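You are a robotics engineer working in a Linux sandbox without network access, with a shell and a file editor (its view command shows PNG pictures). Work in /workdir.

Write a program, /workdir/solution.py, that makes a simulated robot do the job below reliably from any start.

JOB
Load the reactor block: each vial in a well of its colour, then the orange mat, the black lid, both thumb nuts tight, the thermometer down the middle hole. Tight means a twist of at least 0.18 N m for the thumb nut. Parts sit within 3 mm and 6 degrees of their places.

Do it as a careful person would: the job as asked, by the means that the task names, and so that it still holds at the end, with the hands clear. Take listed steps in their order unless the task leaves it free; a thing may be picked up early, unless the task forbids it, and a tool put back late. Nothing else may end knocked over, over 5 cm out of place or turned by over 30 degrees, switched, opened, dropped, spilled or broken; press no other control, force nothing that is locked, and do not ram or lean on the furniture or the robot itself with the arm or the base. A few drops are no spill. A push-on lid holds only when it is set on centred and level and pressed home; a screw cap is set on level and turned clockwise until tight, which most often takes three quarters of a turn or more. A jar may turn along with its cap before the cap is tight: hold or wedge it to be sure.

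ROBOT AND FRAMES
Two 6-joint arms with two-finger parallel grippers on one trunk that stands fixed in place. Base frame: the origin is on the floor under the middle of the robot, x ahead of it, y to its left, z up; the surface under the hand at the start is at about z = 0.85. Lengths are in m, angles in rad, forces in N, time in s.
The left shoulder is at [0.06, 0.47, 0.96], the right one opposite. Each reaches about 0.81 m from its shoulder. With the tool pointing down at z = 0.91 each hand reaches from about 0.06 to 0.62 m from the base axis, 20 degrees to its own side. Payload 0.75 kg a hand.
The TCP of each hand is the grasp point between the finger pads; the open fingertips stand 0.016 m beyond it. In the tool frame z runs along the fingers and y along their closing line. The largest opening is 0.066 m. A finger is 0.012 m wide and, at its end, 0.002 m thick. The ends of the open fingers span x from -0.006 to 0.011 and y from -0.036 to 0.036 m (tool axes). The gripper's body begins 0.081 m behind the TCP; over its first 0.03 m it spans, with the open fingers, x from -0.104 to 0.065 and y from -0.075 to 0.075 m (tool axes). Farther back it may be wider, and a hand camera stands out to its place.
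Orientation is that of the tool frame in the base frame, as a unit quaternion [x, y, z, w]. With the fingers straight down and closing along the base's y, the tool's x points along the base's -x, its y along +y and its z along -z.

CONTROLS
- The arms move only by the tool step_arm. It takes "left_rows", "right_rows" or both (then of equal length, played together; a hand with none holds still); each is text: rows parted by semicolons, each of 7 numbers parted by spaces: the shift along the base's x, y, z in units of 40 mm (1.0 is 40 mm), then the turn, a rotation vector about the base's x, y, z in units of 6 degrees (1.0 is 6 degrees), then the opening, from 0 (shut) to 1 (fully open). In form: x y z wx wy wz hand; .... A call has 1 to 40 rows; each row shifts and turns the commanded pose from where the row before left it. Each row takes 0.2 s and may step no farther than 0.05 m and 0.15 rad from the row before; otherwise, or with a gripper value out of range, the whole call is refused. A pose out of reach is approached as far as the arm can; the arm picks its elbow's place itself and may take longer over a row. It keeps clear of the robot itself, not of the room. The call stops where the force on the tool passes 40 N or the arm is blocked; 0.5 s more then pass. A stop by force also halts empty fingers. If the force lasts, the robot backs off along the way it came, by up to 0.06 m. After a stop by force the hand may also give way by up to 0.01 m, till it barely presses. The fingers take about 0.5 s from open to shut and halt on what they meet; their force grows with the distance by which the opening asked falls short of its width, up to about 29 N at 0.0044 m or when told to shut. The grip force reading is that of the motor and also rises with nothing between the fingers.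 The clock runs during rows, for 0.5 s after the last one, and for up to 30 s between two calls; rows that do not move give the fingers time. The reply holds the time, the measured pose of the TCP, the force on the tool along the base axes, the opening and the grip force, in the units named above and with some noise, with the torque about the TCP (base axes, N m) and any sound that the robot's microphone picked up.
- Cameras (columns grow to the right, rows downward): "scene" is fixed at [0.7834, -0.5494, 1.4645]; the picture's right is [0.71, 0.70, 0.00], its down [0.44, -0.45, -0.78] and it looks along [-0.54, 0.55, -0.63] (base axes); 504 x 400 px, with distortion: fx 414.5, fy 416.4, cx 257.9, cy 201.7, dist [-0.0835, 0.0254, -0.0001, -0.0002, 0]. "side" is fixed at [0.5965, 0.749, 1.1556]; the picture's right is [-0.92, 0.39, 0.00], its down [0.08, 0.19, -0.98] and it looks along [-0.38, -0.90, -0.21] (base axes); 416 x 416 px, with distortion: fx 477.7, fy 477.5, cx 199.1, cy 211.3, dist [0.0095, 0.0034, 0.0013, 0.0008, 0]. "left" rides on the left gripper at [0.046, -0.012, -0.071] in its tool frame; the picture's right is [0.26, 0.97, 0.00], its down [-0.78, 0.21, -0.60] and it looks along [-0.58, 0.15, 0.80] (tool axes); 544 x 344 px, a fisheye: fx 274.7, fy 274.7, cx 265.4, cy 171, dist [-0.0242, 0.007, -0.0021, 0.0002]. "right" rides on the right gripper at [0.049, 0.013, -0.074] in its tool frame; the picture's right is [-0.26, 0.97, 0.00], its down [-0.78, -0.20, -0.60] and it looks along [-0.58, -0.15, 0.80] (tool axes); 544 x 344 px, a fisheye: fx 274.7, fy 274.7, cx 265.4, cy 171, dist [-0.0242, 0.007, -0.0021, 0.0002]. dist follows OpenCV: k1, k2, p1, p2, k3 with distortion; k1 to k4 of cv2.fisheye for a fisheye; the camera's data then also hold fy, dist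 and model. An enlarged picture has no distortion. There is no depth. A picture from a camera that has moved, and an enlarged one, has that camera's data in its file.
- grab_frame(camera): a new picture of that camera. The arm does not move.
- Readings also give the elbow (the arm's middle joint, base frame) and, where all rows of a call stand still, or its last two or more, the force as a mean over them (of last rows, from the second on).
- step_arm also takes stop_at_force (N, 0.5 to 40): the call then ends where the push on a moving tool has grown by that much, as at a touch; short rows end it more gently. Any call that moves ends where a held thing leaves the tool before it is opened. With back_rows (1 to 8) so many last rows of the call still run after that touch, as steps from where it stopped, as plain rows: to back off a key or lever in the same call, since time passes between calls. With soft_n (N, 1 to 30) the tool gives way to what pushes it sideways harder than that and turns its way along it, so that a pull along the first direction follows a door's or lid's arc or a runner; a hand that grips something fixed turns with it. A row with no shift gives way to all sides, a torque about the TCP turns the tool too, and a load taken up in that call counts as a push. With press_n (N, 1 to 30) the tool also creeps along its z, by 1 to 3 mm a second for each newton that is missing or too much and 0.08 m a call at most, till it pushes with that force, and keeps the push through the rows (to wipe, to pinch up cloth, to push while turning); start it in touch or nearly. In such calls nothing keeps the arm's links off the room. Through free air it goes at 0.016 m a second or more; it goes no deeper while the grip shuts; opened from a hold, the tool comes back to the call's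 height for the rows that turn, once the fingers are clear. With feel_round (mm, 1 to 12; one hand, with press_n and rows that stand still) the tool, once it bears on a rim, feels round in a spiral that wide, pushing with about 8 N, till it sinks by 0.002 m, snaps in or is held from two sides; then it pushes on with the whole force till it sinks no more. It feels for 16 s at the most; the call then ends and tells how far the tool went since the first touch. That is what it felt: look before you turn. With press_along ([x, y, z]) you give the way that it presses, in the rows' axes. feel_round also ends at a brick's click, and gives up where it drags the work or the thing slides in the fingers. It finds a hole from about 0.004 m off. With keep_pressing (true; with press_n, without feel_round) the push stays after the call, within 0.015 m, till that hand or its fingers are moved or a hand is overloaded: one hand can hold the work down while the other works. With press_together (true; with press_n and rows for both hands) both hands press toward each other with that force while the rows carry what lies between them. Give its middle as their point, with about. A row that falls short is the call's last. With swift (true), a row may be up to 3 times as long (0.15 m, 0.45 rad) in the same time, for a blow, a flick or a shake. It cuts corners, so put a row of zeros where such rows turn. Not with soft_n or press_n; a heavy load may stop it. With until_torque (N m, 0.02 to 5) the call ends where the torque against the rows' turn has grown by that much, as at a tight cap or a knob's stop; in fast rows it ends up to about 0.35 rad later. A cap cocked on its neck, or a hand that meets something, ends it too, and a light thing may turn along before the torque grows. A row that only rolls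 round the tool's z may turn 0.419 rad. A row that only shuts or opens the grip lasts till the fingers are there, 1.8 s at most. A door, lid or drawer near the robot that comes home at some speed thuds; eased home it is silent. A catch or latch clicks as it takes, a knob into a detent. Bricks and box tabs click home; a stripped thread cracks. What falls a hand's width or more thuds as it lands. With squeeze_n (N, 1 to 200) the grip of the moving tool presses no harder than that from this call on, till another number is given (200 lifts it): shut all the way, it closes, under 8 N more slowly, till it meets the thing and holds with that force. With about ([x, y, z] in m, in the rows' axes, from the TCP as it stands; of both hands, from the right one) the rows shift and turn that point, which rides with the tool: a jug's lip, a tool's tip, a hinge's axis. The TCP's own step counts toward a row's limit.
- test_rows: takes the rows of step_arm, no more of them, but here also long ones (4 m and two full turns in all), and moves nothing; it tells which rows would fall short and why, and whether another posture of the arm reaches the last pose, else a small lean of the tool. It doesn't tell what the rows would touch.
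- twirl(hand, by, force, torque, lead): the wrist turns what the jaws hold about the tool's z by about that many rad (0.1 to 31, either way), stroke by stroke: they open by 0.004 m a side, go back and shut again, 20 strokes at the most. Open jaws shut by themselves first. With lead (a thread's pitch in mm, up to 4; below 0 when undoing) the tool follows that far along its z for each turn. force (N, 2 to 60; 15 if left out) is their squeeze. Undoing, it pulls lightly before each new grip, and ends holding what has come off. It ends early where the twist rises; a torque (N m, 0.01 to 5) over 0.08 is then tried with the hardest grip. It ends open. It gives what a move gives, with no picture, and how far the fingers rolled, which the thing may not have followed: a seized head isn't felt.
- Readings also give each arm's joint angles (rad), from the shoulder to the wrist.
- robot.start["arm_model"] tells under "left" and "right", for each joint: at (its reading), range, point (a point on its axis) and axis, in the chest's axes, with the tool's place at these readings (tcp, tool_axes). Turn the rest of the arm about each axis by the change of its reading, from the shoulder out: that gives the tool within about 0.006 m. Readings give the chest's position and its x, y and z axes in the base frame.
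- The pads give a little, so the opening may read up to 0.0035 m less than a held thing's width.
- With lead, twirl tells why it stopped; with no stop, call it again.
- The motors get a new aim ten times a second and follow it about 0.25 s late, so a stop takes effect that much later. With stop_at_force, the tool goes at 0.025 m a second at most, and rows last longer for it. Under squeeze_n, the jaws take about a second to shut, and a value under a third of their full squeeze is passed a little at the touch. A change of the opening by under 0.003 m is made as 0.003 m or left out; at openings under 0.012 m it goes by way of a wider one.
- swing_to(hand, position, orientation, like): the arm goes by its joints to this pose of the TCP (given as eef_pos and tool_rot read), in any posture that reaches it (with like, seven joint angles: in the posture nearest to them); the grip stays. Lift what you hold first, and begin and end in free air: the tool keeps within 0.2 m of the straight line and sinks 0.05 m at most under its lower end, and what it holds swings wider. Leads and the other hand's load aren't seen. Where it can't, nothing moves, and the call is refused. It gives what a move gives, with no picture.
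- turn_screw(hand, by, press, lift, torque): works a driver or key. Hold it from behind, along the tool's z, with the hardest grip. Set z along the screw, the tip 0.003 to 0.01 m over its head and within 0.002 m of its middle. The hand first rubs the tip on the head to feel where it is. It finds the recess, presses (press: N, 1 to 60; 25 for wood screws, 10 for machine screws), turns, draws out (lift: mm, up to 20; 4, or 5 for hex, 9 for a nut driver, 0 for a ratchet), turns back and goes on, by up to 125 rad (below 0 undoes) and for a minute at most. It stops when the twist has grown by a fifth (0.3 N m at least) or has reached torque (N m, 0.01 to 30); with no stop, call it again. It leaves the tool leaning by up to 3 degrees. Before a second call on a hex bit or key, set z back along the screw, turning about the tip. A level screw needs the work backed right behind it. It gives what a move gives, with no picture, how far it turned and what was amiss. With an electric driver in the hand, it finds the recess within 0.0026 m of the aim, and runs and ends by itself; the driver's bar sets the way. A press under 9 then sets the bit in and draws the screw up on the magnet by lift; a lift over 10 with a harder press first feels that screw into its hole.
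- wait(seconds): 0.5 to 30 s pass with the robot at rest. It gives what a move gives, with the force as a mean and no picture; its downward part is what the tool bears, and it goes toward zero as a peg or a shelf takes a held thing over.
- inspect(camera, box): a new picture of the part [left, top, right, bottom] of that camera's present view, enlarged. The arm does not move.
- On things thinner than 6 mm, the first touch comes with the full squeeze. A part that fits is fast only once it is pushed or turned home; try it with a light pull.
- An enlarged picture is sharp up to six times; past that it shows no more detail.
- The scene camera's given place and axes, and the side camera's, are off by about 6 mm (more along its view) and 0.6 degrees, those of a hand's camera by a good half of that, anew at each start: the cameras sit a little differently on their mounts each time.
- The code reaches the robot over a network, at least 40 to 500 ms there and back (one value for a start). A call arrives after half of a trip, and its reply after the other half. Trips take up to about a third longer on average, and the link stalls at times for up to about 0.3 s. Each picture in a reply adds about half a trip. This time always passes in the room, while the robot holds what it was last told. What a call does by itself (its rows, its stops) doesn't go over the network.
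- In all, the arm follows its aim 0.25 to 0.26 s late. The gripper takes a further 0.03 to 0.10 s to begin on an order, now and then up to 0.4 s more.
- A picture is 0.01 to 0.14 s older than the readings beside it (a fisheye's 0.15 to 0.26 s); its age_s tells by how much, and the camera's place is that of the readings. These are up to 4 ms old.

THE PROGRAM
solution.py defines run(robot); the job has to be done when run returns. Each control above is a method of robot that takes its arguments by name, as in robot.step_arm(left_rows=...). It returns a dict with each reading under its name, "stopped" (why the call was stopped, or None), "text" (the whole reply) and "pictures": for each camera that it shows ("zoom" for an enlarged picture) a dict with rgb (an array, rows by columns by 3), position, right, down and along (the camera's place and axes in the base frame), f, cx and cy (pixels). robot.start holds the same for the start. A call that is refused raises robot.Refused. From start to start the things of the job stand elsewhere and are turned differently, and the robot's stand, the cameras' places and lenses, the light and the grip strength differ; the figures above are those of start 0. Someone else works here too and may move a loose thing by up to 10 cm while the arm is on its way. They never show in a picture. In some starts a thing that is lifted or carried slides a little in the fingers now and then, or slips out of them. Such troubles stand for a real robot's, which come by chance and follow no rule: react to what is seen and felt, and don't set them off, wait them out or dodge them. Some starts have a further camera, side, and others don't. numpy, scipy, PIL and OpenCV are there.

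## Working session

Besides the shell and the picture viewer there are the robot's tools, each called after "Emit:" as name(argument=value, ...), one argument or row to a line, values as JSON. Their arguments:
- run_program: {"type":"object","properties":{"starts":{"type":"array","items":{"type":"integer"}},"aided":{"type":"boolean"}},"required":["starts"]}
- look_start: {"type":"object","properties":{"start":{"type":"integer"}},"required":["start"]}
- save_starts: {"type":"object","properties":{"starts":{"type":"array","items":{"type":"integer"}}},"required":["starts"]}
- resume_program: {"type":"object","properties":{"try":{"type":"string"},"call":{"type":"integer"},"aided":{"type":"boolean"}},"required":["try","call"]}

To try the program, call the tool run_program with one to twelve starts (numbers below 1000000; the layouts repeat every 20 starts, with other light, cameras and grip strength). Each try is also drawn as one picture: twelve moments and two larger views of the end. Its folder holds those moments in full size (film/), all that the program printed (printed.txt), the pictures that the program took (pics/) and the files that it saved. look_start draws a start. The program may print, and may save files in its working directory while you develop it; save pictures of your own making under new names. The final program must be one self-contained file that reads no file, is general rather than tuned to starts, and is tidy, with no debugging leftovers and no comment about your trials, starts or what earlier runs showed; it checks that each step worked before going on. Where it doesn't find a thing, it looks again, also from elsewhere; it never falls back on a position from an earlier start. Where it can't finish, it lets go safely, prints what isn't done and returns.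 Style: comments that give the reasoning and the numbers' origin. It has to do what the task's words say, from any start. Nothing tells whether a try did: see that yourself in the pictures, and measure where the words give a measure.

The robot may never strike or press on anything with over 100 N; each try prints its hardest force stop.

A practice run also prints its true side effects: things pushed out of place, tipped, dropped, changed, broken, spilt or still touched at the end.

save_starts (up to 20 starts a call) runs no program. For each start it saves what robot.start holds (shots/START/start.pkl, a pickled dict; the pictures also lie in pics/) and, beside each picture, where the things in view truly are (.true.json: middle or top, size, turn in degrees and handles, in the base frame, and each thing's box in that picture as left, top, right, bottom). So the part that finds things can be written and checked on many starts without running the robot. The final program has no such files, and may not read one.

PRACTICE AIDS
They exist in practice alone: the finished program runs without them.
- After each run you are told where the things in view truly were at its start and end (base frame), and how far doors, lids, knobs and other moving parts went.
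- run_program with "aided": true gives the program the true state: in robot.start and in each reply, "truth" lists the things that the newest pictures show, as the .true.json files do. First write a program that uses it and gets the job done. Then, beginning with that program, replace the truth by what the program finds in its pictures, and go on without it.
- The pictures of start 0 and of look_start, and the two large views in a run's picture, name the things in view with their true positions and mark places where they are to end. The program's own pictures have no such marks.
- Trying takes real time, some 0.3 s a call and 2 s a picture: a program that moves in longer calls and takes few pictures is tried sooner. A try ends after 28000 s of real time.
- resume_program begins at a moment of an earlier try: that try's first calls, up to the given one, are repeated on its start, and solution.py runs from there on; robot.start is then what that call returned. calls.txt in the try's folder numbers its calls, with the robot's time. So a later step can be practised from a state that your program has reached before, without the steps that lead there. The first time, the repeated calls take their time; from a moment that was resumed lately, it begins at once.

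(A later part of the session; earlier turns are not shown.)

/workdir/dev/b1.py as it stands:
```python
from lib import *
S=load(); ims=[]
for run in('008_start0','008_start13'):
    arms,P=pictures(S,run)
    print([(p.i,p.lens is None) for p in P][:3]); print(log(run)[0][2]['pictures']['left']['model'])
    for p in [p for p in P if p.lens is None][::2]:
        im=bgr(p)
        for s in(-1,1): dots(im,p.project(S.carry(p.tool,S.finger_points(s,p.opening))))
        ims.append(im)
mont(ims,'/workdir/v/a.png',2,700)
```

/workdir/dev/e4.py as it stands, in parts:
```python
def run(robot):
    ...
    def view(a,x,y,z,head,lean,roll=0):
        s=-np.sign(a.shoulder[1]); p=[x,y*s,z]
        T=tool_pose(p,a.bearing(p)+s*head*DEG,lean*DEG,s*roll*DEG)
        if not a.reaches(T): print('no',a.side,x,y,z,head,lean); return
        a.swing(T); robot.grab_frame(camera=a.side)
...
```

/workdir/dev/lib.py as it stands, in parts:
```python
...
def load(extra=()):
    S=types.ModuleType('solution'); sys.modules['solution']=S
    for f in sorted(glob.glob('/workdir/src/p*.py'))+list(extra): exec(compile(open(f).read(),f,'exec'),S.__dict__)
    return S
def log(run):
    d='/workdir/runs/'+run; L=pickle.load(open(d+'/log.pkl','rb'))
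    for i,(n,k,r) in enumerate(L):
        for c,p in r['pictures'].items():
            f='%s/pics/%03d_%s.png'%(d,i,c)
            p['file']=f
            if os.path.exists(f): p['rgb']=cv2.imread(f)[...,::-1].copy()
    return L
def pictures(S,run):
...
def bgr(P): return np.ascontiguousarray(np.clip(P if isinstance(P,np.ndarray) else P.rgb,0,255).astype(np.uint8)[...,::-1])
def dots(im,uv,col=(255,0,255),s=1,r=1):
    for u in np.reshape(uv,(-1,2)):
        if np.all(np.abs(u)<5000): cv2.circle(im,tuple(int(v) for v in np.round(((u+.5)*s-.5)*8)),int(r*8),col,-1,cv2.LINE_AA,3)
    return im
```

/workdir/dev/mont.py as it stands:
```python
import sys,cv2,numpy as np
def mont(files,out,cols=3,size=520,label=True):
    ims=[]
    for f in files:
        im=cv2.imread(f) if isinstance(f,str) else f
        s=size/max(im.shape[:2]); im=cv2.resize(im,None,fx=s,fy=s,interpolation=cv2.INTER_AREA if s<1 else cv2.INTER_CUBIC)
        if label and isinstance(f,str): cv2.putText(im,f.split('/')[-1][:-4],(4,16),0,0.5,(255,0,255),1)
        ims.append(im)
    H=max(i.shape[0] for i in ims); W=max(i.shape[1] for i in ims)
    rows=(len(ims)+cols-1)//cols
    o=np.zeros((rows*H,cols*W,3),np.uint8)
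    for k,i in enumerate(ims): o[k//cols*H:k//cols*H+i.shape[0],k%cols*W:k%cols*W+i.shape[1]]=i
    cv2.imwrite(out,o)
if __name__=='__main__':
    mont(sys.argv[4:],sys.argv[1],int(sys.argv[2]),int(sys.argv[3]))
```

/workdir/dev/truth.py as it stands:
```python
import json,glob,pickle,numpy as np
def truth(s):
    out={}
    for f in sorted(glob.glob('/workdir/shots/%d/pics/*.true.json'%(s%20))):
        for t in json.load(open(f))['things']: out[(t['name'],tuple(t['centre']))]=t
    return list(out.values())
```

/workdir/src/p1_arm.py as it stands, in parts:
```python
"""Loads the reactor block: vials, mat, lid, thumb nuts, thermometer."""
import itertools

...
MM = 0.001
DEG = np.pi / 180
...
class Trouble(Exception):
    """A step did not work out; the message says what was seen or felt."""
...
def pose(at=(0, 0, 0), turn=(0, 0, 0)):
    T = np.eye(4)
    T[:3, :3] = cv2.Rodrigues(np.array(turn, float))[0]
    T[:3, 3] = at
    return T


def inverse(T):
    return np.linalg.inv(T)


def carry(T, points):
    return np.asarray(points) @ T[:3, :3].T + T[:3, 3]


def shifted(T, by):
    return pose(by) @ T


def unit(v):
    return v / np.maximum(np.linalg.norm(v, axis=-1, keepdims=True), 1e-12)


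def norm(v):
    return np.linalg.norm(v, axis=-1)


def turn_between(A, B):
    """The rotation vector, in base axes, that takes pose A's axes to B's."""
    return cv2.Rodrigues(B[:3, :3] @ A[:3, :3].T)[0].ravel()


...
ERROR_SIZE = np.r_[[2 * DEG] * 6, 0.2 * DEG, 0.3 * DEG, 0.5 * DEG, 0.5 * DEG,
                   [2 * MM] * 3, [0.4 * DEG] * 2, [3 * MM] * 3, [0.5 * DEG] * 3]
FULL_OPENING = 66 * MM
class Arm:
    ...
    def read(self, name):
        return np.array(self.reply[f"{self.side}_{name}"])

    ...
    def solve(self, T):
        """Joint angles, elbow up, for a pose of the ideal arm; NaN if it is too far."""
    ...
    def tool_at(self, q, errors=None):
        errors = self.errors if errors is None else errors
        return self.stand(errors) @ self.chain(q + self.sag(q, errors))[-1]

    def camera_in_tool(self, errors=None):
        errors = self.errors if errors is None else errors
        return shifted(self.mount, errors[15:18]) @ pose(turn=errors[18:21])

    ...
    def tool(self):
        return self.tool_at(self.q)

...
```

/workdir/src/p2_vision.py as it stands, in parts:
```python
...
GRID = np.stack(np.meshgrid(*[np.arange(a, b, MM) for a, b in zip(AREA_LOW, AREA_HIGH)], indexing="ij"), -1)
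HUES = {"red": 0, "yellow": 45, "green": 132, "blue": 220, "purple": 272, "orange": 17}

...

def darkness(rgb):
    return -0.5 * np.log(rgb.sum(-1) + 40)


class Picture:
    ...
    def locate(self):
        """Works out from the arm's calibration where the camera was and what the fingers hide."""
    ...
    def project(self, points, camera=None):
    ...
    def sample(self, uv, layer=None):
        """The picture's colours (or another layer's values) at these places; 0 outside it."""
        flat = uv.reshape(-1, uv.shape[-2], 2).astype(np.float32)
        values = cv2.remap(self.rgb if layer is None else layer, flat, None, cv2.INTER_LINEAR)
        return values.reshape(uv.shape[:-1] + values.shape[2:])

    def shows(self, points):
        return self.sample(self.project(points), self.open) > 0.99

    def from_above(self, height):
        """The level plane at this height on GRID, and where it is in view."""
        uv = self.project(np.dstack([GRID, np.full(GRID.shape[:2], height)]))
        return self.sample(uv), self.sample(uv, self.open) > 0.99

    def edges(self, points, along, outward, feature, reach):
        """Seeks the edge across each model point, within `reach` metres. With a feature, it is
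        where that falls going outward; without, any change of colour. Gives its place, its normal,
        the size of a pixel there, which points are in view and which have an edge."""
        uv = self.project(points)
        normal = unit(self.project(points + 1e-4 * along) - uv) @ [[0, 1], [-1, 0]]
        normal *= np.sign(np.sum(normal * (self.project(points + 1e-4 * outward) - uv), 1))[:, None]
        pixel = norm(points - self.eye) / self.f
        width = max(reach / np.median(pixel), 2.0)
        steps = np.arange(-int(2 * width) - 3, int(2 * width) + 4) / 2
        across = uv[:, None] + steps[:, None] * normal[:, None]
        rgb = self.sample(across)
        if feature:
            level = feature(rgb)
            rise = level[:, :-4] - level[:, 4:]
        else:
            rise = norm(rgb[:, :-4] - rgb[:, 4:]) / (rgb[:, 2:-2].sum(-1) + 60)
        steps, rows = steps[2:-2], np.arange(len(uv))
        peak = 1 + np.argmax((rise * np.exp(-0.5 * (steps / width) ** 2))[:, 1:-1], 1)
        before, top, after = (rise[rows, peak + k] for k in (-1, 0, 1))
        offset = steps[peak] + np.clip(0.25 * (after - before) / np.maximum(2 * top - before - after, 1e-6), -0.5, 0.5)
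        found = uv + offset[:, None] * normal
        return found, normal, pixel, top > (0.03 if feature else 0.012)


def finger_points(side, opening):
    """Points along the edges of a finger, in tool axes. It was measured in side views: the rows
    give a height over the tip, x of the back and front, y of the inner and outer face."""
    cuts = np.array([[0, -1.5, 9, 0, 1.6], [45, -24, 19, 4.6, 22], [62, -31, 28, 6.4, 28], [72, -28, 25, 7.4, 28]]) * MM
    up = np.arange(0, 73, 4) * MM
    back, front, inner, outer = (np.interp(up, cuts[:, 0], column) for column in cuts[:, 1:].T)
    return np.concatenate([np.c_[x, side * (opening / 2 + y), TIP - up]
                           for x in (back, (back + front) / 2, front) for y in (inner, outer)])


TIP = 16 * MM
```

View /workdir/v/a.png

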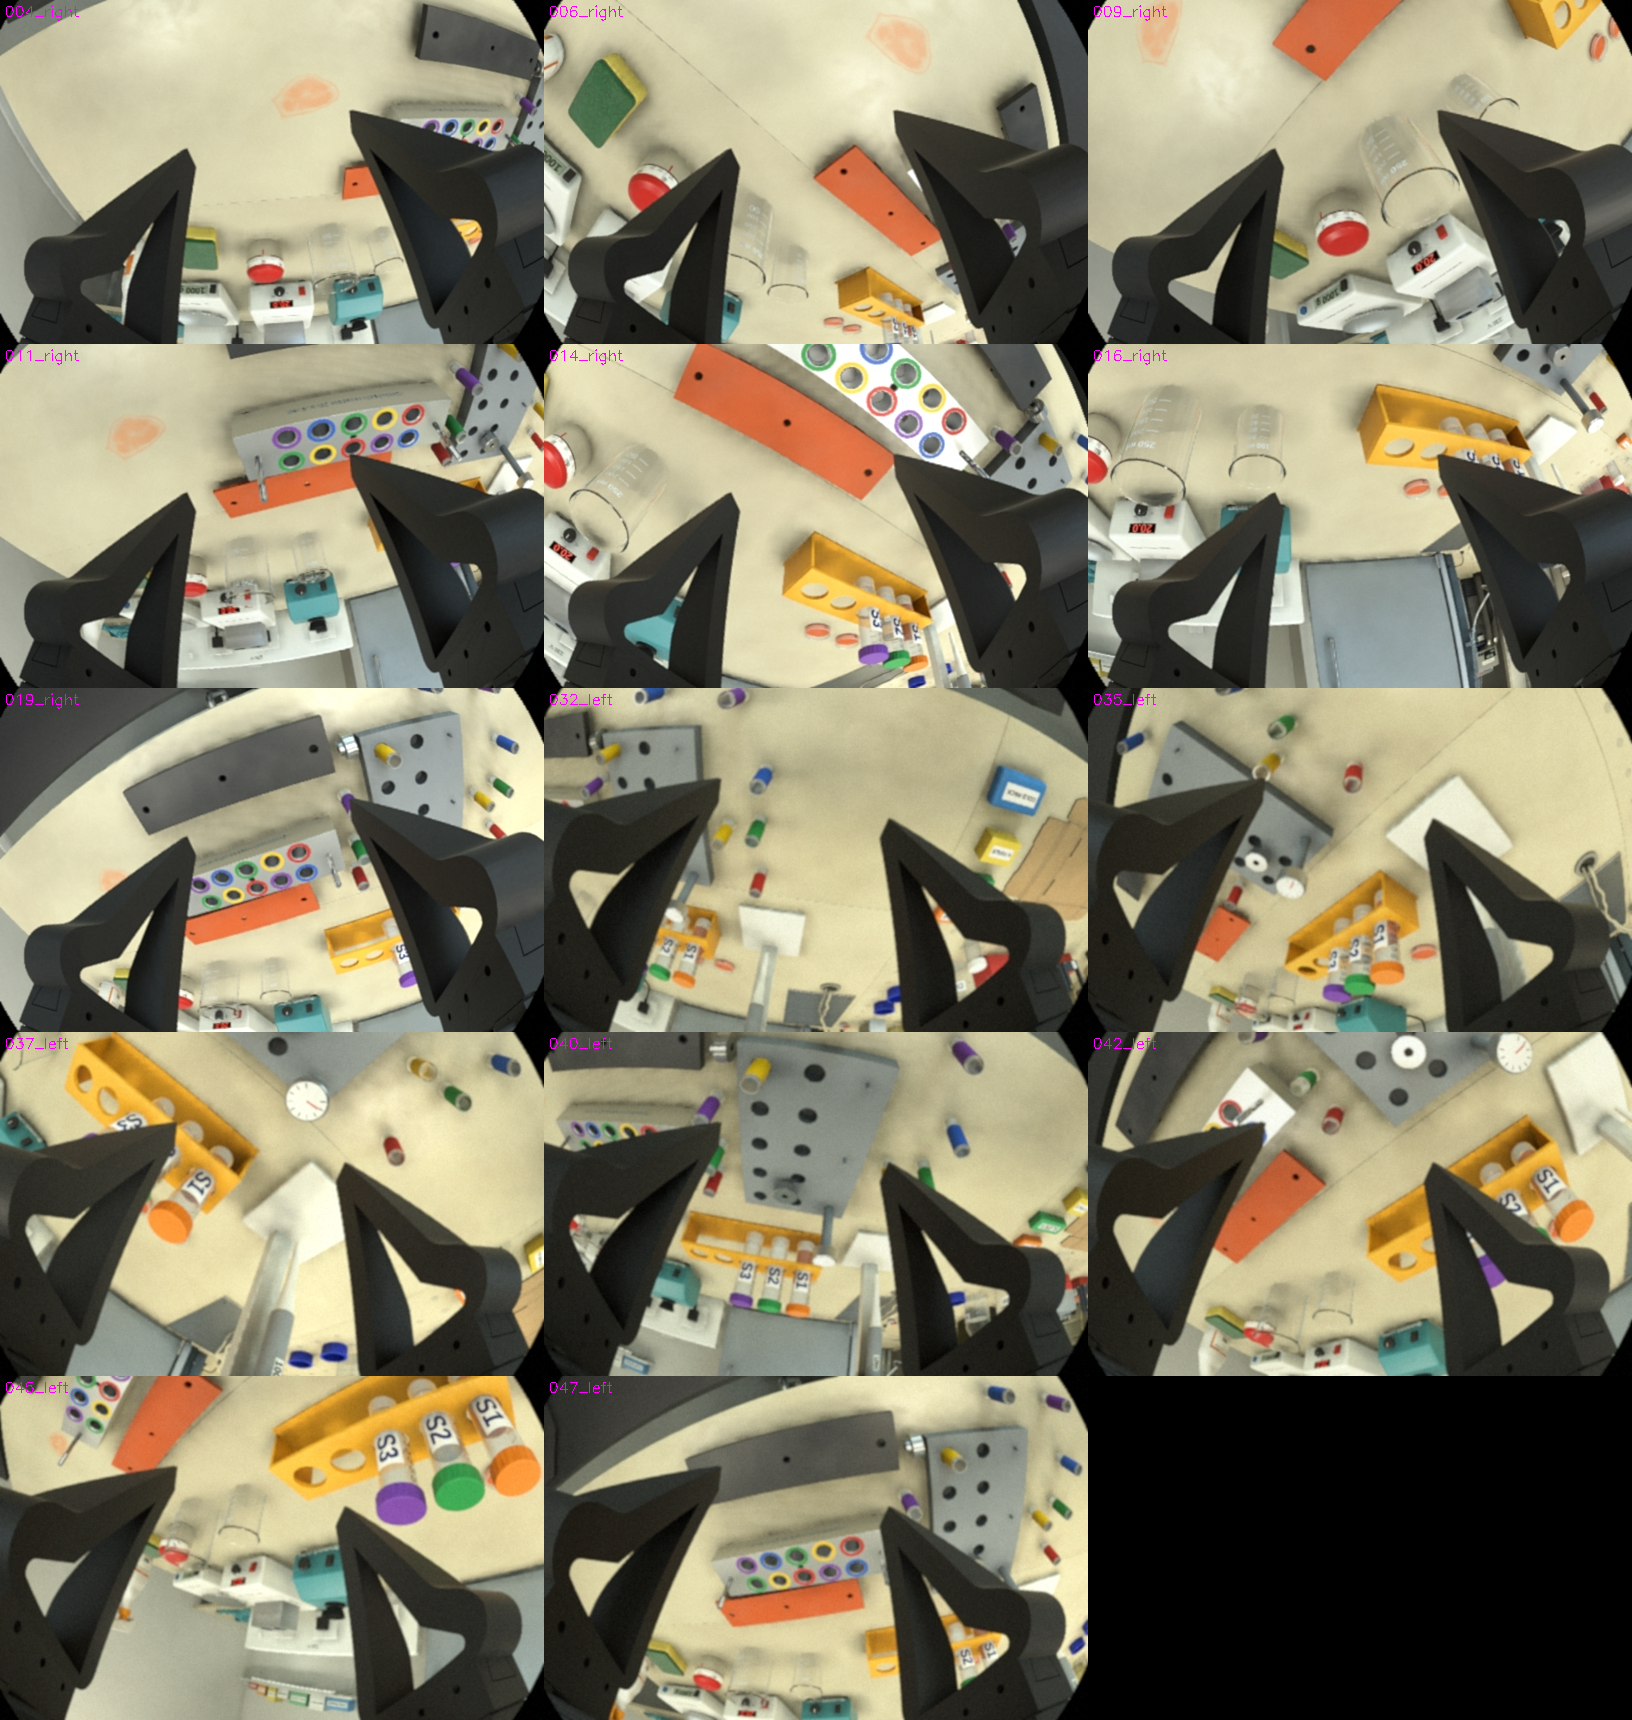

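```bash
cd /workdir && rm v/a.png; python3 - <<'E'
import re
s=open('dev/lib.py').read()
s=s.replace("""    for i,(n,k,r) in enumerate(L):
        for c,p in r['pictures'].items():
            f='%s/pics/%03d_%s.png'%(d,i,c)
            p['file']=f
""","""    F=iter(sorted((f for f in glob.glob(d+'/pics/*.png') if '/000_' not in f),key=lambda f:int(os.path.basename(f).split('_')[0])))
    for i,(n,k,r) in enumerate(L):
        for c,p in r['pictures'].items():
            f='%s/pics/000_%s.png'%(d,c) if i==0 else next(F,'')
            p['file']=f
""")
open('dev/lib.py','w').write(s)
E
python3 dev/b1.py
```

```text
[(0, False), (0, False), (3, False)]
fisheye
[(0, False), (0, False), (3, False)]
fisheye
```

View /workdir/v/a.png

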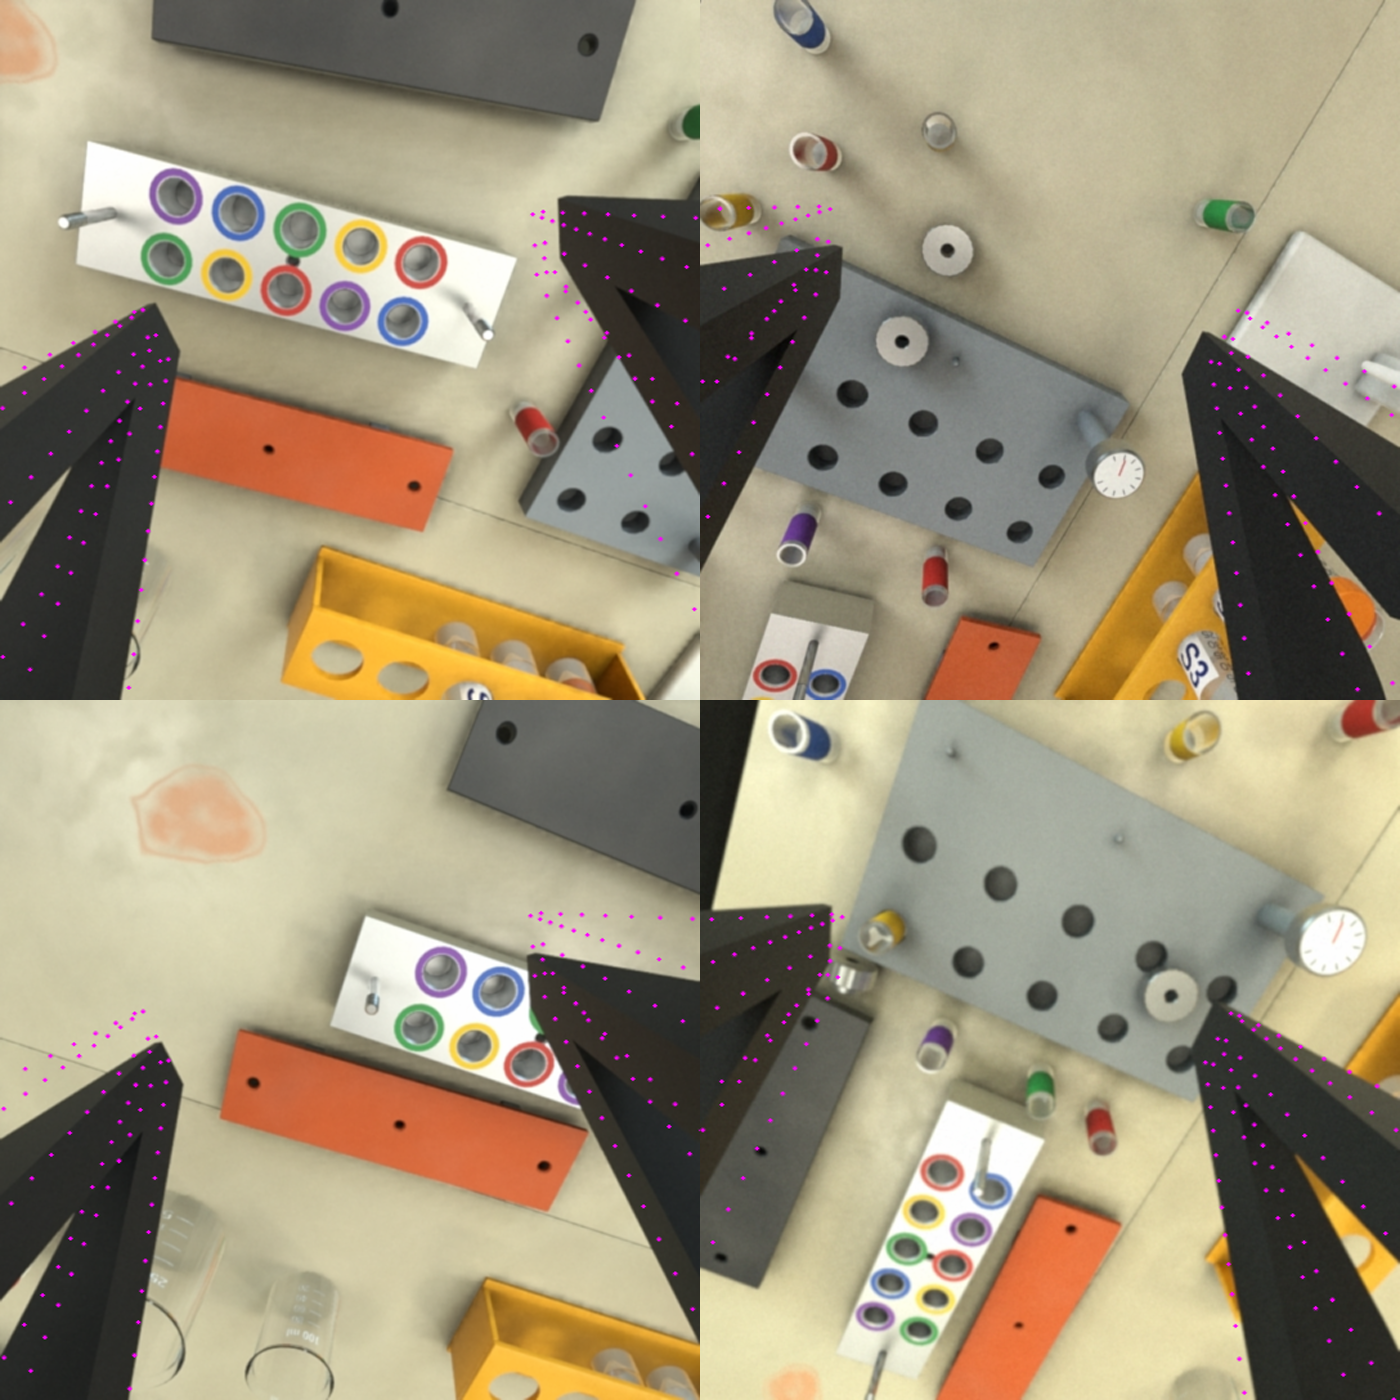

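```bash
cd /workdir && python3 - <<'E'
s=open('src/p2_vision.py').read()
s=s.replace("""

TIP = 16 * MM
""","""

# ---------------------------------------------------------------- fitting outlines to edges
# An outline is a function of the eye's place in the thing's axes. It gives a list of
# (curve, feature); a curve's rows hold a point, the direction along it and the one outward.

def circle(radius, z=0.0, centre=(0, 0), count=24):
    angle = np.arange(count) * 2 * np.pi / count
    out = np.c_[np.cos(angle), np.sin(angle), 0 * angle]
    return np.c_[radius * out + [*centre, z], np.cross(Z, out), out]


def segment(a, b, outward, count=10):
    share = (np.arange(count)[:, None] + 0.5) / count
    return np.c_[a + share * np.subtract(b, a), np.tile(np.r_[np.subtract(b, a), outward], (count, 1))]


def near_arc(eye, radius, z, outward, count=36):
    \"\"\"The part of a circle round the z axis that faces the eye; `outward` is up or down.\"\"\"
    curve = circle(radius, z, count=count)
    curve = curve[np.sum(curve[:, 6:8] * unit(eye[:2] - curve[:, :2]), 1) > 0.25]
    curve[:, 6:] = outward * Z
    return curve


def flanks(eye, radius, low, high, count=12):
    \"\"\"The two straight edges that the eye sees of a cylinder round the z axis.\"\"\"
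    half = np.arccos(min(radius / norm(eye[:2]), 1))
    out = [np.array([np.cos(a), np.sin(a), 0]) for a in np.arctan2(eye[1], eye[0]) + np.array([-half, half])]
    return np.vstack([segment(radius * o + low * Z, radius * o + high * Z, o, count) for o in out])


def fit(outline, guess, pictures, spread, reaches=(3 * MM, 1.5 * MM, 0.7 * MM), hidden=True):
    \"\"\"The pose near `guess` at which the outline lies on the pictures' edges, and the share
    of its visible points that do. `spread` is how far off the guess may be in the thing's own
    axes: three shifts, three turns.\"\"\"
    x, stiffness = np.zeros(6), np.diag(1 / np.square(spread))
    for reach in reaches:
        T = guess @ pose(x[:3], x[3:])
        found, in_view = [], 0
        for picture in pictures:
            for curve, feature in outline(carry(inverse(T), picture.eye)):
                if hidden and len(curve):
                    curve = curve[picture.shows(carry(T, curve[:, :3]))]
                if len(curve):
                    uv, normal, pixel, ok = picture.edges(carry(T, curve[:, :3]), curve[:, 3:6] @ T[:3, :3].T,
                                                          curve[:, 6:] @ T[:3, :3].T, feature, reach)
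                    found.append((picture, curve[ok, :3], uv[ok], normal[ok], pixel[ok]))
                    in_view += len(curve)
        if sum(len(f[1]) for f in found) < 8:
            return T, 0.0
        pixel = np.concatenate([f[4] for f in found])
        # An edge is good to a tenth of a mm plus a third of a pixel. Neighbours err alike,
        # so a picture's points count as twenty independent ones at most.
        noise = 0.1 * MM + pixel / 3
        worth = min(1, 20 * len(pictures) / len(pixel)) / noise**2

        def misses(v):
            T = guess @ pose(v[:3], v[3:])
            return pixel * np.concatenate([np.sum((p.project(carry(T, P)) - uv) * n, 1) for p, P, uv, n, _ in found])

        miss = misses(x)
        slope = np.array([misses(x + 1e-5 * e) - miss for e in np.eye(6)]).T / 1e-5
        step = np.zeros(6)
        for slack in (1, 0.5, 0.25, 0.15, 0.1):
            weight = worth / (1 + ((miss + slope @ step) / np.maximum(slack * reach, noise)) ** 2)
            step = -np.linalg.solve(slope.T * weight @ slope + stiffness, slope.T * weight @ miss + stiffness @ x)
        x = x + step
    return guess @ pose(x[:3], x[3:]), np.sum(abs(miss + slope @ step) < 2 * noise) / max(in_view, 16)
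""")
s=s.replace('HUES = {','TIP = 16 * MM  # the fingertips, beyond the TCP\nHUES = {')
s=s.replace("the size of a pixel there, which points are in view and which have an edge.","the size of a pixel there, and which points have an edge.")
open('src/p2_vision.py','w').write(s)
E
cat > dev/b2.py <<'E'
from lib import *
from scipy.optimize import least_squares
S=load(); MM=.001
def tips(g,opening,eye):
    xf,xb,t,sf,so,sb,si,gap,dx=g; out=[]
    for s in(-1,1):
        y=opening/2+gap*MM; o=np.array([s*dx*MM,0,0])
        P=lambda x,yy,up:np.array([x*MM,s*(y+yy*MM),(16-up)*MM])+o
        out+=[S.segment(P(xf+2*sf,t+2*so,2),P(xf+25*sf,t+25*so,25),[1,s,0],12),S.segment(P(xf,.2*t,0),P(xf,.8*t,0),[0,0,1],3)]
        if s*eye[1]<y-.004: out+=[S.segment(P(xf-1,0,0),P(xb+1,0,0),[0,-s,0],6),S.segment(P(xb-2*sb,2*si,2),P(xb-25*sb,25*si,25),[0,-s,0],12)]
        else: out+=[S.segment(P(xf+2*sf,2*si,2),P(xf+25*sf,25*si,25),[0,-s,0],12)] if s*eye[1]>y+.002 else []
    return np.vstack(out)
g0=np.array([9,-1.5,1.6,.22,.455,.5,.103,0,0]); sets=[]
for run in('008_start0','008_start13','008_start5','008_start18'):
    arms,P=pictures(S,run)
    for h in arms:
        Z=[p for p in P if p.lens is None and p.arm.side==h]; p=Z[0]
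        best=max((S.fit(lambda e:[(tips(g0,p.opening,e),S.darkness)],p.tool@S.pose([x,y,0]),[p],[.004]*3+[.01]*3,(.005,.003,.0015,.001),False) for x in(-.004,0,.004) for y in(-.003,.003)),key=lambda r:r[1])
        T=S.inverse(p.tool)@best[0]; sets.append([Z,np.r_[T[:3,3],S.turn_between(np.eye(4),T)]]); print(run,h,T[:3,3]*1000,best[1])
g=g0.copy()
for reach in(.0015,.001,.0006):
    D=[]
    for k,(Z,x) in enumerate(sets):
        for p in Z:
            T=p.tool@S.pose(x[:3],x[3:]); eye=S.carry(S.inverse(T),p.eye); c=tips(g,p.opening,eye)
            uv,n,px,ok=p.edges(S.carry(T,c[:,:3]),c[:,3:6]@T[:3,:3].T,c[:,6:]@T[:3,:3].T,S.darkness,reach); D.append((k,p,eye,uv,n,px*ok))
    def f(v):
        X=v[9:].reshape(-1,6); r=[]
        for k,p,eye,uv,n,px in D:
            c=tips(v[:9],p.opening,eye)
            if len(c)!=len(uv): c=c[:len(uv)]
            r.append(np.sum((p.project(S.carry(p.tool@S.pose(X[k,:3],X[k,3:]),c[:,:3]))-uv)*n,1)*px*1000)
        return np.r_[np.concatenate(r),X[:,:3].ravel()*10,X[:,3:].ravel()*10,(v[:9]-g0)*.05]
    s=least_squares(f,np.r_[g,np.ravel([x for _,x in sets])],loss='soft_l1',f_scale=.05,x_scale='jac',max_nfev=30); g=s.x[:9]
    for k,x in enumerate(s.x[9:].reshape(-1,6)): sets[k][1]=x
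    print(np.round(g,3).tolist(),np.median(abs(s.fun)))
print(np.array([x for _,x in sets])*[1e3,1e3,1e3,57.3,57.3,57.3])
ims=[]
for Z,x in sets[:2]:
    for p in Z:
        T=p.tool@S.pose(x[:3],x[3:]); ims.append(dots(bgr(p),p.project(S.carry(T,tips(g,p.opening,S.carry(S.inverse(T),p.eye))[:,:3]))))
mont(ims,'/workdir/v/a.png',2,544)
E
python3 dev/b2.py
```

```text
008_start0 left [-8.77  0.5   5.42] 0.5303030303030303
008_start0 right [ 1.82  3.56 -2.81] 0.5303030303030303
008_start13 left [-8.08  5.26 16.84] 0.5454545454545454
008_start13 right [-7.2  -0.69  0.06] 0.5909090909090909
008_start5 left [ 4.32 -0.77 -1.89] 0.5
008_start5 right [ 1.5   1.96 -2.42] 0.5151515151515151
008_start18 left [2.75 1.62 4.94] 0.4393939393939394
008_start18 right [ 3.08  4.91 -5.79] 0.5151515151515151
[8.989, -1.105, 1.534, 0.213, 0.444, 0.426, 0.127, -0.242, 0.03] 0.08764154718995588Traceback (most recent call last):
  File "/workdir/dev/b2.py", line 34, in <module>
    s=least_squares(f,np.r_[g,np.ravel([x for _,x in sets])],loss='soft_l1',f_scale=.05,x_scale='jac',max_nfev=30); g=s.x[:9]
    return func(*args, **kwargs)
    result = trf(vector_fun.fun, vector_fun.jac, x0, f0, J0, lb, ub, ftol, xtol,
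                 gtol, max_nfev, x_scale, loss_function, tr_solver,
                 tr_options.copy(), verbose, callback=callback_wrapped)
    return trf_no_bounds(
        fun, jac, x0, f0, J0, ftol, xtol, gtol, max_nfev, x_scale,
        loss_function, tr_solver, tr_options, verbose, callback=callback)
    f_new = fun(x_new)
    self._update_fun()
    ~~~~~~~~~~~~~~~~^^
    self.f = self.fun_wrapped(xp_copy(self.x))
             ~~~~~~~~~~~~~~~~^^^^^^^^^^^^^^^^^
    return np.atleast_1d(self.fun(x))
                         ~~~~~~~~^^^
    return self.f(x, *self.args, **self.kwargs)
           ~~~~~~^^^^^^^^^^^^^^^^^^^^^^^^^^^^^^
  File "/workdir/dev/b2.py", line 32, in f
    r.append(np.sum((p.project(S.carry(p.tool@S.pose(X[k,:3],X[k,3:]),c[:,:3]))-uv)*n,1)*px*1000)
                     ~~~~~~~~~~~~~~~~~~~~~~~~~~~~~~~~~~~~~~~~~~~~~~~~~~~~~~~~~~^~~
ValueError: operands could not be broadcast together with shapes (48,2) (60,2) 
```

```bash
cd /workdir && python3 - <<'E'
s=open('dev/b2.py').read()
s=s.replace("""        best=max((S.fit(lambda e:[(tips(g0,p.opening,e),S.darkness)],p.tool@S.pose([x,y,0]),[p],[.004]*3+[.01]*3,(.005,.003,.0015,.001),False) for x in(-.004,0,.004) for y in(-.003,.003)),key=lambda r:r[1])
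""","""        c=tips(g0,p.opening,S.carry(S.inverse(p.tool),p.eye)); G=np.stack(np.meshgrid(*[np.arange(-.01,.0101,.001)]*3),-1).reshape(-1,1,3)
        dk=S.darkness(p.rgb); sc=sum(sg*p.sample(p.project(S.carry(p.tool,G+c[:,:3]+sg*-.0007*S.unit(c[:,6:]))),dk).sum(1) for sg in(1,-1))
        best=S.fit(lambda e:[(tips(g0,p.opening,e),S.darkness)],p.tool@S.pose(G[np.argmax(sc),0]),[p],[.004]*3+[.01]*3,(.002,.001,.001),False)
""")
s=s.replace("if s*eye[1]<y-.004:","if s*eye[1]<opening/2-.004:").replace("s*eye[1]>y+.002","s*eye[1]>opening/2+.002")
open('dev/b2.py','w').write(s)
E
python3 dev/b2.py
```

```text
008_start0 left [-9.88  0.12  8.41] 0.6212121212121212
008_start0 right [-1.9   6.4   8.43] 0.5151515151515151
008_start13 left [ 1.26 -2.05 -1.39] 0.4393939393939394
008_start13 right [-7.87 -0.5   1.81] 0.6515151515151515
008_start5 left [ 4.35 -0.83 -2.03] 0.5151515151515151
008_start5 right [-1.36  3.7   2.12] 0.5606060606060606
008_start18 left [3.08 1.77 5.92] 0.3939393939393939
008_start18 right [-2.16  8.47  7.31] 0.3939393939393939
[8.541, -1.215, 1.745, 0.193, 0.461, 0.404, 0.119, -0.173, -0.104] 0.03727458726095466
[8.669, -1.306, 1.661, 0.19, 0.459, 0.375, 0.109, -0.132, -0.057] 0.034599269221501396
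[8.723, -1.329, 1.565, 0.187, 0.462, 0.367, 0.107, -0.073, -0.037] 0.028287594205765335
[[-9.39  0.33  8.79  0.1  -0.16 -0.4 ]
 [ 0.39  4.63  3.42 -0.75  0.11 -0.31]
 [ 0.43 -2.42  2.83 -0.19  0.21 -0.45]
 [-7.2  -0.5   1.77  0.2   0.07  0.17]
 [ 4.76 -0.25 -1.73  0.04 -0.34 -0.1 ]
 [ 0.63  2.56 -1.68  0.06 -0.3  -0.57]
 [ 3.37 -0.18  7.52 -3.35 -0.98 -2.11]
 [-2.11  7.95 11.45 -4.68 -2.82  0.94]]
```

View /workdir/v/a.png

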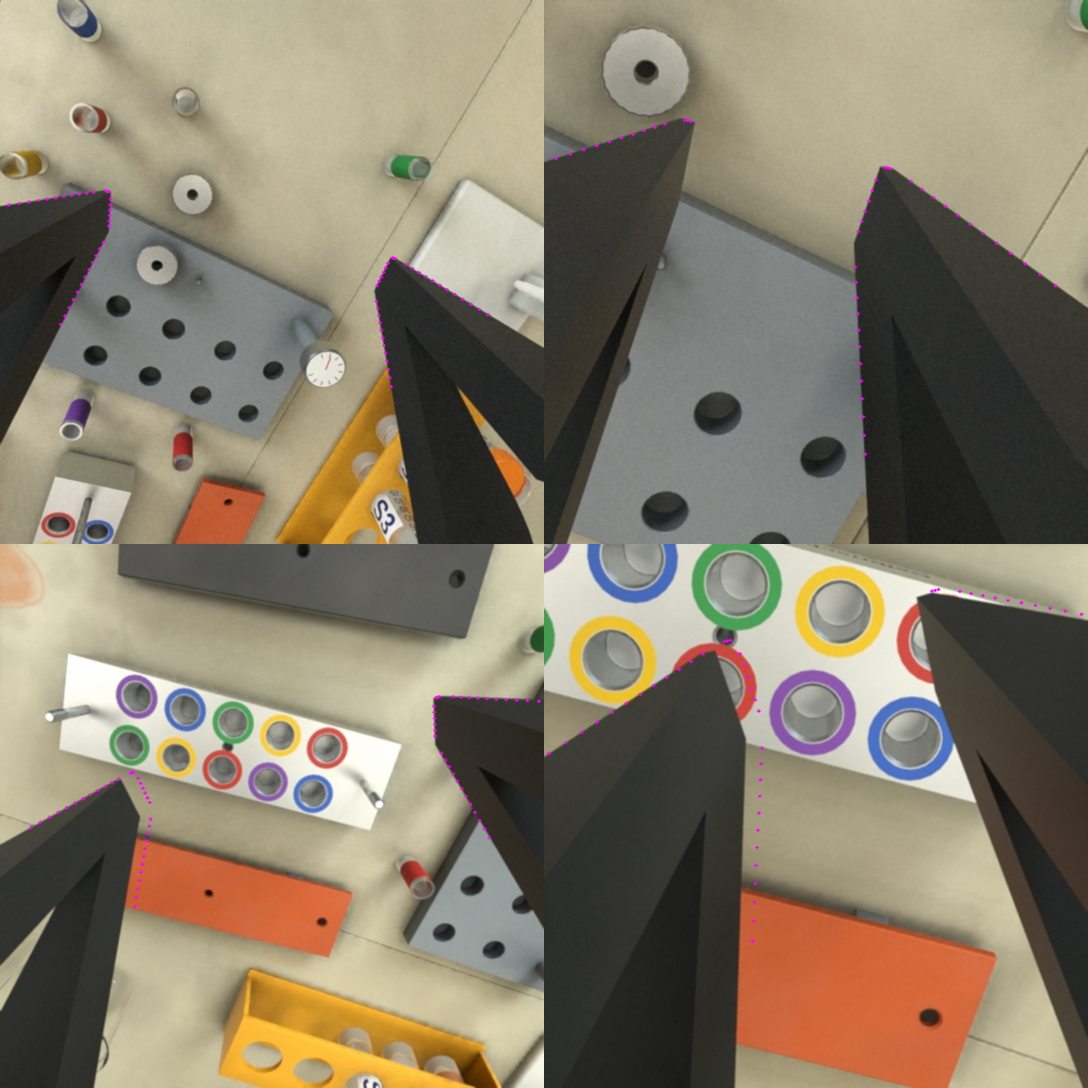

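```bash
cd /workdir && sed -i 's/g0=np.array(\[9,-1.5,1.6,.22,.455,.5,.103,0,0\])/g0=np.array([8.7,-1.3,1.55,.187,.462,.367,.107,0,0])/; s/np.arange(-.01,.0101,.001)\]\*3),-1).reshape(-1,1,3)/np.arange(-.015,.0151,.001)]*3),-1).reshape(-1,1,3)/' dev/b2.py && sed -i 's/(.002,.001,.001),False)/(.002,.0015,.001,.001),False)/' dev/b2.py && python3 dev/b2.py
```

```text
008_start0 left [-9.47  0.44  9.01] 0.9848484848484849
008_start0 right [ 2.    3.6  -1.44] 0.9393939393939394
008_start13 left [ 0.37 -2.2   2.97] 0.8939393939393939
008_start13 right [-7.26 -0.68  1.96] 1.0
008_start5 left [ 4.66 -0.15 -1.52] 0.8939393939393939
008_start5 right [ 0.85  2.36 -2.31] 0.9545454545454546
008_start18 left [ 13.73 -13.35 -16.42] 0.2878787878787879
008_start18 right [  5.72   2.74 -12.05] 0.8484848484848485
[8.793, -1.142, 1.611, 0.184, 0.474, 0.358, 0.098, -0.108, 0.024] 0.023777323611823286
[8.792, -1.147, 1.61, 0.185, 0.471, 0.36, 0.099, -0.096, 0.022] 0.022189704176505065
[8.795, -1.154, 1.604, 0.187, 0.463, 0.363, 0.1, -0.071, 0.021] 0.021336942628194147
[[ -9.46   0.33   8.76   0.12  -0.22  -0.3 ]
 [  1.99   3.76  -1.65   0.53   0.03  -0.39]
 [  0.36  -2.41   2.8   -0.17   0.15  -0.33]
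 [ -7.25  -0.53   1.75   0.11   0.11   0.21]
 [  4.7   -0.25  -1.72   0.05  -0.52   0.01]
 [  0.84   2.51  -2.55   0.49  -0.28  -0.43]
 [ 15.6  -12.38 -16.86   1.87  -1.45   3.57]
 [  5.7    2.95 -12.2    0.09  -0.16   0.36]]
```

```bash
cd /workdir && python3 - <<'E'
s=open('src/p2_vision.py').read()
s=s.replace("cuts = np.array([[0, -1.5, 9, 0, 1.6], [45, -24, 19, 4.6, 22], [62, -31, 28, 6.4, 28], [72, -28, 25, 7.4, 28]]) * MM",
"cuts = MM * np.array([[0, -1.2, 8.8, 0, 1.6], [45, -18, 17.2, 4.5, 22.4], [62, -27, 28, 6.2, 28], [72, -25, 25, 7.2, 28]])")
s=s.replace('''def darkness(rgb):''','''def vividness(rgb):
    return np.ptp(rgb, axis=-1) / (rgb.max(-1) + 25)


def darkness(rgb):''')
s+='''

# ---------------------------------------------------------------- finding round things in top views

def ring_mean(level, inner, outer):
    """At each cell of a top view, the mean over the ring between these radii (mm)."""
    size = int(outer) + 1
    r = np.hypot(*np.mgrid[-size:size + 1, -size:size + 1])
    kernel = np.clip(outer - r + 0.5, 0, 1) * np.clip(r - inner + 0.5 + (inner == 0), 0, 1)
    return cv2.filter2D(level.astype(np.float32), -1, kernel / kernel.sum())


def peaks(score, least, apart=9, most=25):
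    """The places (x, y) of the highest local maxima in a top view."""
    cells = np.argwhere((score > least) & (score == cv2.dilate(score, np.ones((2 * apart + 1,) * 2))))
    return GRID[tuple(cells[np.argsort(-score[tuple(cells.T)])[:most]].T)]


def match(pattern, spots, stretch=0.2):
    """Lays a plane pattern over the spots, letting it stretch a little. Gives the indices of
    the pattern's points that were met, and their spots."""
    a, b = pattern[:, :2] @ [1, 1j], spots @ [1, 1j]
    i, j = np.nonzero(np.triu(abs(a - a[:, None]) > 0.7 * abs(a - a[:, None]).max()))
    k, m = np.nonzero(b != b[:, None])
    ratio = (b[m] - b[k]) / (a[j] - a[i])[:, None]
    pair, other = np.nonzero(abs(abs(ratio) - 1) < stretch)
    if not len(pair):
        return [], []
    laid = b[k[other], None] + ratio[pair, other, None] * (a - a[i[pair], None])
    gaps = abs(laid[:, :, None] - b)
    best = gaps[np.argmin(np.minimum(gaps.min(2), 5 * MM).sum(1))]
    met = np.nonzero(best.min(1) < 5 * MM)[0]
    return met, spots[best.argmin(1)[met]]


def level_pose(pattern, spots, height):
    """The level pose that takes the pattern's points nearest to the spots."""
    a, b = pattern[:, :2] @ [1, 1j], spots @ [1, 1j]
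    turn = np.angle(np.vdot(a - a.mean(), b - b.mean()))
    middle = b.mean() - np.exp(1j * turn) * a.mean()
    return pose([middle.real, middle.imag, height], turn * Z)
'''
open('src/p2_vision.py','w').write(s)
E
cat > src/p3_calibrate.py <<'E'


# ---------------------------------------------------------------- calibrating the arms
# The readings are some degrees off, far too much for these fits. The block's ten rings and the
# rack's ten holes are exact grids on level faces, so views of them show each arm's errors.

BENCH = 0.85


class Grid:
    """Two rows of five round marks on a level face. Its pose is their middle, x along the rows."""

    def __init__(self, pitch, row_gap, height, radius, feature, inside):
        self.marks = np.array([[i * pitch, j * row_gap / 2, 0] for j in (-1, 1) for i in range(-2, 3)])
        self.height, self.radius, self.feature, self.inside = height, radius, feature, inside
        self.pose = None

    def outline(self, eye):
        return [(np.vstack([circle(self.radius, 0, mark[:2], 20) for mark in self.marks]), self.feature)]

    def search(self, picture):
        """Finds the grid anywhere in a picture: the marks that show and their places in it."""
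        rgb, seen = picture.from_above(self.height)
        level, r = self.feature(rgb), self.radius / MM
        score = ring_mean(level, self.inside / MM, r) - ring_mean(level, r + 1, r + 3)
        if self.inside:
            score = np.minimum(score, ring_mean(level, self.inside / MM, r) - ring_mean(level, 0, self.inside / MM - 1))
        met, spots = match(self.marks, peaks(score * (ring_mean(seen, 0, r + 3) > 0.99), 0.14))
        if len(met) < 7 or np.ptp(self.marks[met, 0]) < np.ptp(self.marks[:, 0]):
            return None  # without both end columns, it could be a column off
        marks = self.marks[met]
        found = level_pose(marks, spots, self.height)
        if self.pose is None:
            self.pose = found
        elif found[:3, 0] @ self.pose[:3, 0] < 0:
            marks = -marks
        return marks, picture.project(np.c_[spots, np.full(len(spots), self.height)])

    def trace(self, picture):
        """The same, finer, by the marks' edges near where they are expected."""
        marks = self.marks[picture.shows(carry(self.pose, self.marks))]
        if len(marks) >= 5:
            T, support = fit(self.outline, self.pose, [picture], [4 * MM] * 3 + [2 * DEG] * 3)
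            if support > 0.6:
                return marks, picture.project(carry(T, marks))
        return None


def fingertip_outline(eye, opening=FULL_OPENING):
    """The last 25 mm of the open fingers as the hand's camera sees them; slopes as measured."""
    curves = []
    for side in (-1, 1):
        def corner(x, y, up):
            return np.array([x * MM, side * (opening / 2 + y * MM), TIP - up * MM])
        curves += [segment(corner(9.17, 2.53, 2), corner(13.47, 13.18, 25), [1, side, 0], 12),
                   segment(corner(7.8, 0, 0), corner(-0.2, 0, 0), [0, -side, 0], 6),
                   segment(corner(-1.88, 0.2, 2), corner(-10.23, 2.5, 25), [0, -side, 0], 12)]
    return [(np.vstack(curves), darkness)]


def find_fingertips(pictures):
    """Where the corners of the open fingertips lie in the arm's camera, whose place on its mount
    may be over a centimetre off. In the mean of several pictures the fingers stand out sharp."""
    mean = copy.copy(pictures[0])
    mean.rgb = np.mean([p.rgb for p in pictures], 0)
    curve = fingertip_outline(None)[0][0]
    shifts = np.mgrid[-12:13, -12:13, -24:25:2].reshape(3, -1).T * MM @ mean.camera[:3, :3].T
    inside, outside = (mean.sample(mean.project(shifts[:, None] + carry(mean.tool, curve[:, :3] + d * unit(curve[:, 6:]))),
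                                   darkness(mean.rgb)) for d in (-MM, MM))
    guess = shifted(mean.tool, shifts[np.argmax((inside - outside).sum(1))])
    T, support = fit(fingertip_outline, guess, [mean], [4 * MM] * 3 + [0.5 * DEG] * 3, (2 * MM, MM, MM), hidden=False)
    if support < 0.7:
        raise Trouble(f"the {mean.arm.side} camera doesn't show its fingertips")
    corners = np.array([[x * MM, side * FULL_OPENING / 2, TIP] for x in (-1.2, 8.8) for side in (-1, 1)])
    return mean, corners, mean.project(carry(T, corners))


def adjust(arms, tips, sightings):
    """Finds the arms' errors and the grids' poses that best explain the fingertips' places and
    the sightings (picture, grid, marks, places). Gives each sighting's miss in pixels."""
    grids = list({id(s[1]): s[1] for s in sightings}.values())
    size = len(ERROR_SIZE)

    def unpack(x):
        errors = {arm: x[k * size:(k + 1) * size] * ERROR_SIZE for k, arm in enumerate(arms)}
        moves = x[len(arms) * size:].reshape(-1, 3)
        return errors, {g: g.pose @ pose([0.02 * m[0], 0.02 * m[1], 0], 0.1 * m[2] * Z) for g, m in zip(grids, moves)}

    cameras = {}

    def misses(x):
        errors, poses = unpack(x)
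        out = []
        for picture, grid, marks, uv in sightings:
            key = (picture, errors[picture.arm].tobytes())
            if key not in cameras:
                cameras[key] = picture.arm.tool_at(picture.q, errors[picture.arm]) @ picture.arm.camera_in_tool(errors[picture.arm])
            out.append((picture.project(carry(poses[grid], marks), cameras[key]) - uv).ravel())
        return out + [4 * (p.project(corners, p.arm.camera_in_tool(errors[p.arm])) - uv).ravel() for p, corners, uv in tips]

    def cost(x):  # good to half a pixel; large misses count less than squared
        miss = np.concatenate(misses(x)) / 0.5
        return np.r_[miss / (1 + miss**2 / 4) ** 0.25, x]

    x = least_squares(cost, np.concatenate([arm.errors / ERROR_SIZE for arm in arms] + [np.zeros(3 * len(grids))]),
                      diff_step=None, ftol=1e-3, max_nfev=25).x
    left_over = [np.sqrt(np.mean(m**2)) for m in misses(x)[:len(sightings)]]
    errors, poses = unpack(x)
    for arm in arms:
        arm.errors = errors[arm]
    for grid in grids:
        grid.pose = poses[grid]
    return np.array(left_over)
E
sed -i 's/^import itertools/import copy\nimport itertools/' src/p1_arm.py
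python3 - <<'E'
s=open('/workdir/src/p1_arm.py').read()
s=s.replace("[2 * MM] * 3, [0.4 * DEG] * 2, [3 * MM] * 3, [0.5 * DEG] * 3]","[2 * MM] * 3, [0.4 * DEG] * 2, [6 * MM] * 3, [0.4 * DEG] * 3]")
open('/workdir/src/p1_arm.py','w').write(s)
E
cat > dev/b3.py <<'E'
from lib import *
S=load(); MM=.001; ims=[]
for run in('008_start0','008_start13','008_start5','008_start18'):
    t0=time.time(); arms,P=pictures(S,run); P=[p for p in P if p.lens is not None]; A=list(arms.values())
    tips=[S.find_fingertips([p for p in P if p.arm is a]) for a in A]
    B=S.Grid(.03,.03,.885,.01255,S.vividness,.0094)
    for how in(B.search,B.search,B.trace,B.trace):
        sg=[(p,B,*r) for p in P if (r:=how(p))]; m=S.adjust(A,tips,sg)
        for p in P: p.locate()
        print(run,[(s[0].arm.side[0],s[0].i,len(s[2])) for s in sg] if how==B.trace else len(sg),m,'%.1fs'%(time.time()-t0))
    print(B.pose[:3,3]*1000,[t['centre'] for t in truth(int(run[9:])) if 'block' in t['name']],[a.errors[15:18]*1000 for a in A])
    p=[p for p in P if p.arm.side=='left'][-1]
    rgb,seen=p.from_above(.868); ims.append(bgr(rgb[50:400,400:750]))
mont(ims,'/workdir/v/a.png',2,700)
E
python3 dev/b3.py
```

```text
008_start0 2 [0.25 0.28] 3.4s
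008_start0 2 [0.24 0.25] 6.2s
008_start0 [('r', 0, 9), ('r', 3, 5), ('r', 5, 6), ('r', 9, 9), ('r', 19, 10)] [0.06 0.12 0.1  0.07 0.04] 6.5s
008_start0 [('r', 0, 9), ('r', 3, 5), ('r', 5, 6), ('r', 9, 9), ('r', 19, 10)] [0.05 0.12 0.1  0.07 0.03] 6.7s
[ 384.55 -179.67  885.  ] [[0.391, -0.184, 0.891]] [array([ 9.24, -0.09, -8.21]), array([-1.69, -3.53,  2.59])]
008_start13 1 [0.45] 3.3s
008_start13 1 [0.22] 6.0s
008_start13 [('r', 0, 10), ('r', 9, 10), ('r', 11, 9), ('r', 15, 9), ('r', 19, 5), ('l', 40, 5)] [0.08 0.06 0.07 0.12 0.09 0.17] 6.5s
008_start13 [('r', 0, 10), ('r', 9, 10), ('r', 11, 9), ('r', 15, 10), ('r', 19, 5), ('l', 36, 6), ('l', 40, 5)] [0.08 0.06 0.06 0.11 0.09 0.15 0.04] 6.8s
[391.32 -59.31 885.  ] [[0.39, -0.06, 0.891]] [array([-0.33,  2.74, -2.1 ]), array([ 7.48,  0.65, -1.13])]
008_start5 0 [] 3.1s
008_start5 0 [] 5.7sTraceback (most recent call last):
  File "/workdir/dev/b3.py", line 8, in <module>
    sg=[(p,B,*r) for p in P if (r:=how(p))]; m=S.adjust(A,tips,sg)
                                   ~~~^^^
  File "/workdir/src/p3_calibrate.py", line 41, in trace
    marks = self.marks[picture.shows(carry(self.pose, self.marks))]
                                     ~~~~~^^^^^^^^^^^^^^^^^^^^^^^
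  File "/workdir/src/p1_arm.py", line 33, in carry
    return np.asarray(points) @ T[:3, :3].T + T[:3, 3]
                                ~^^^^^^^^
TypeError: 'NoneType' object is not subscriptable
```

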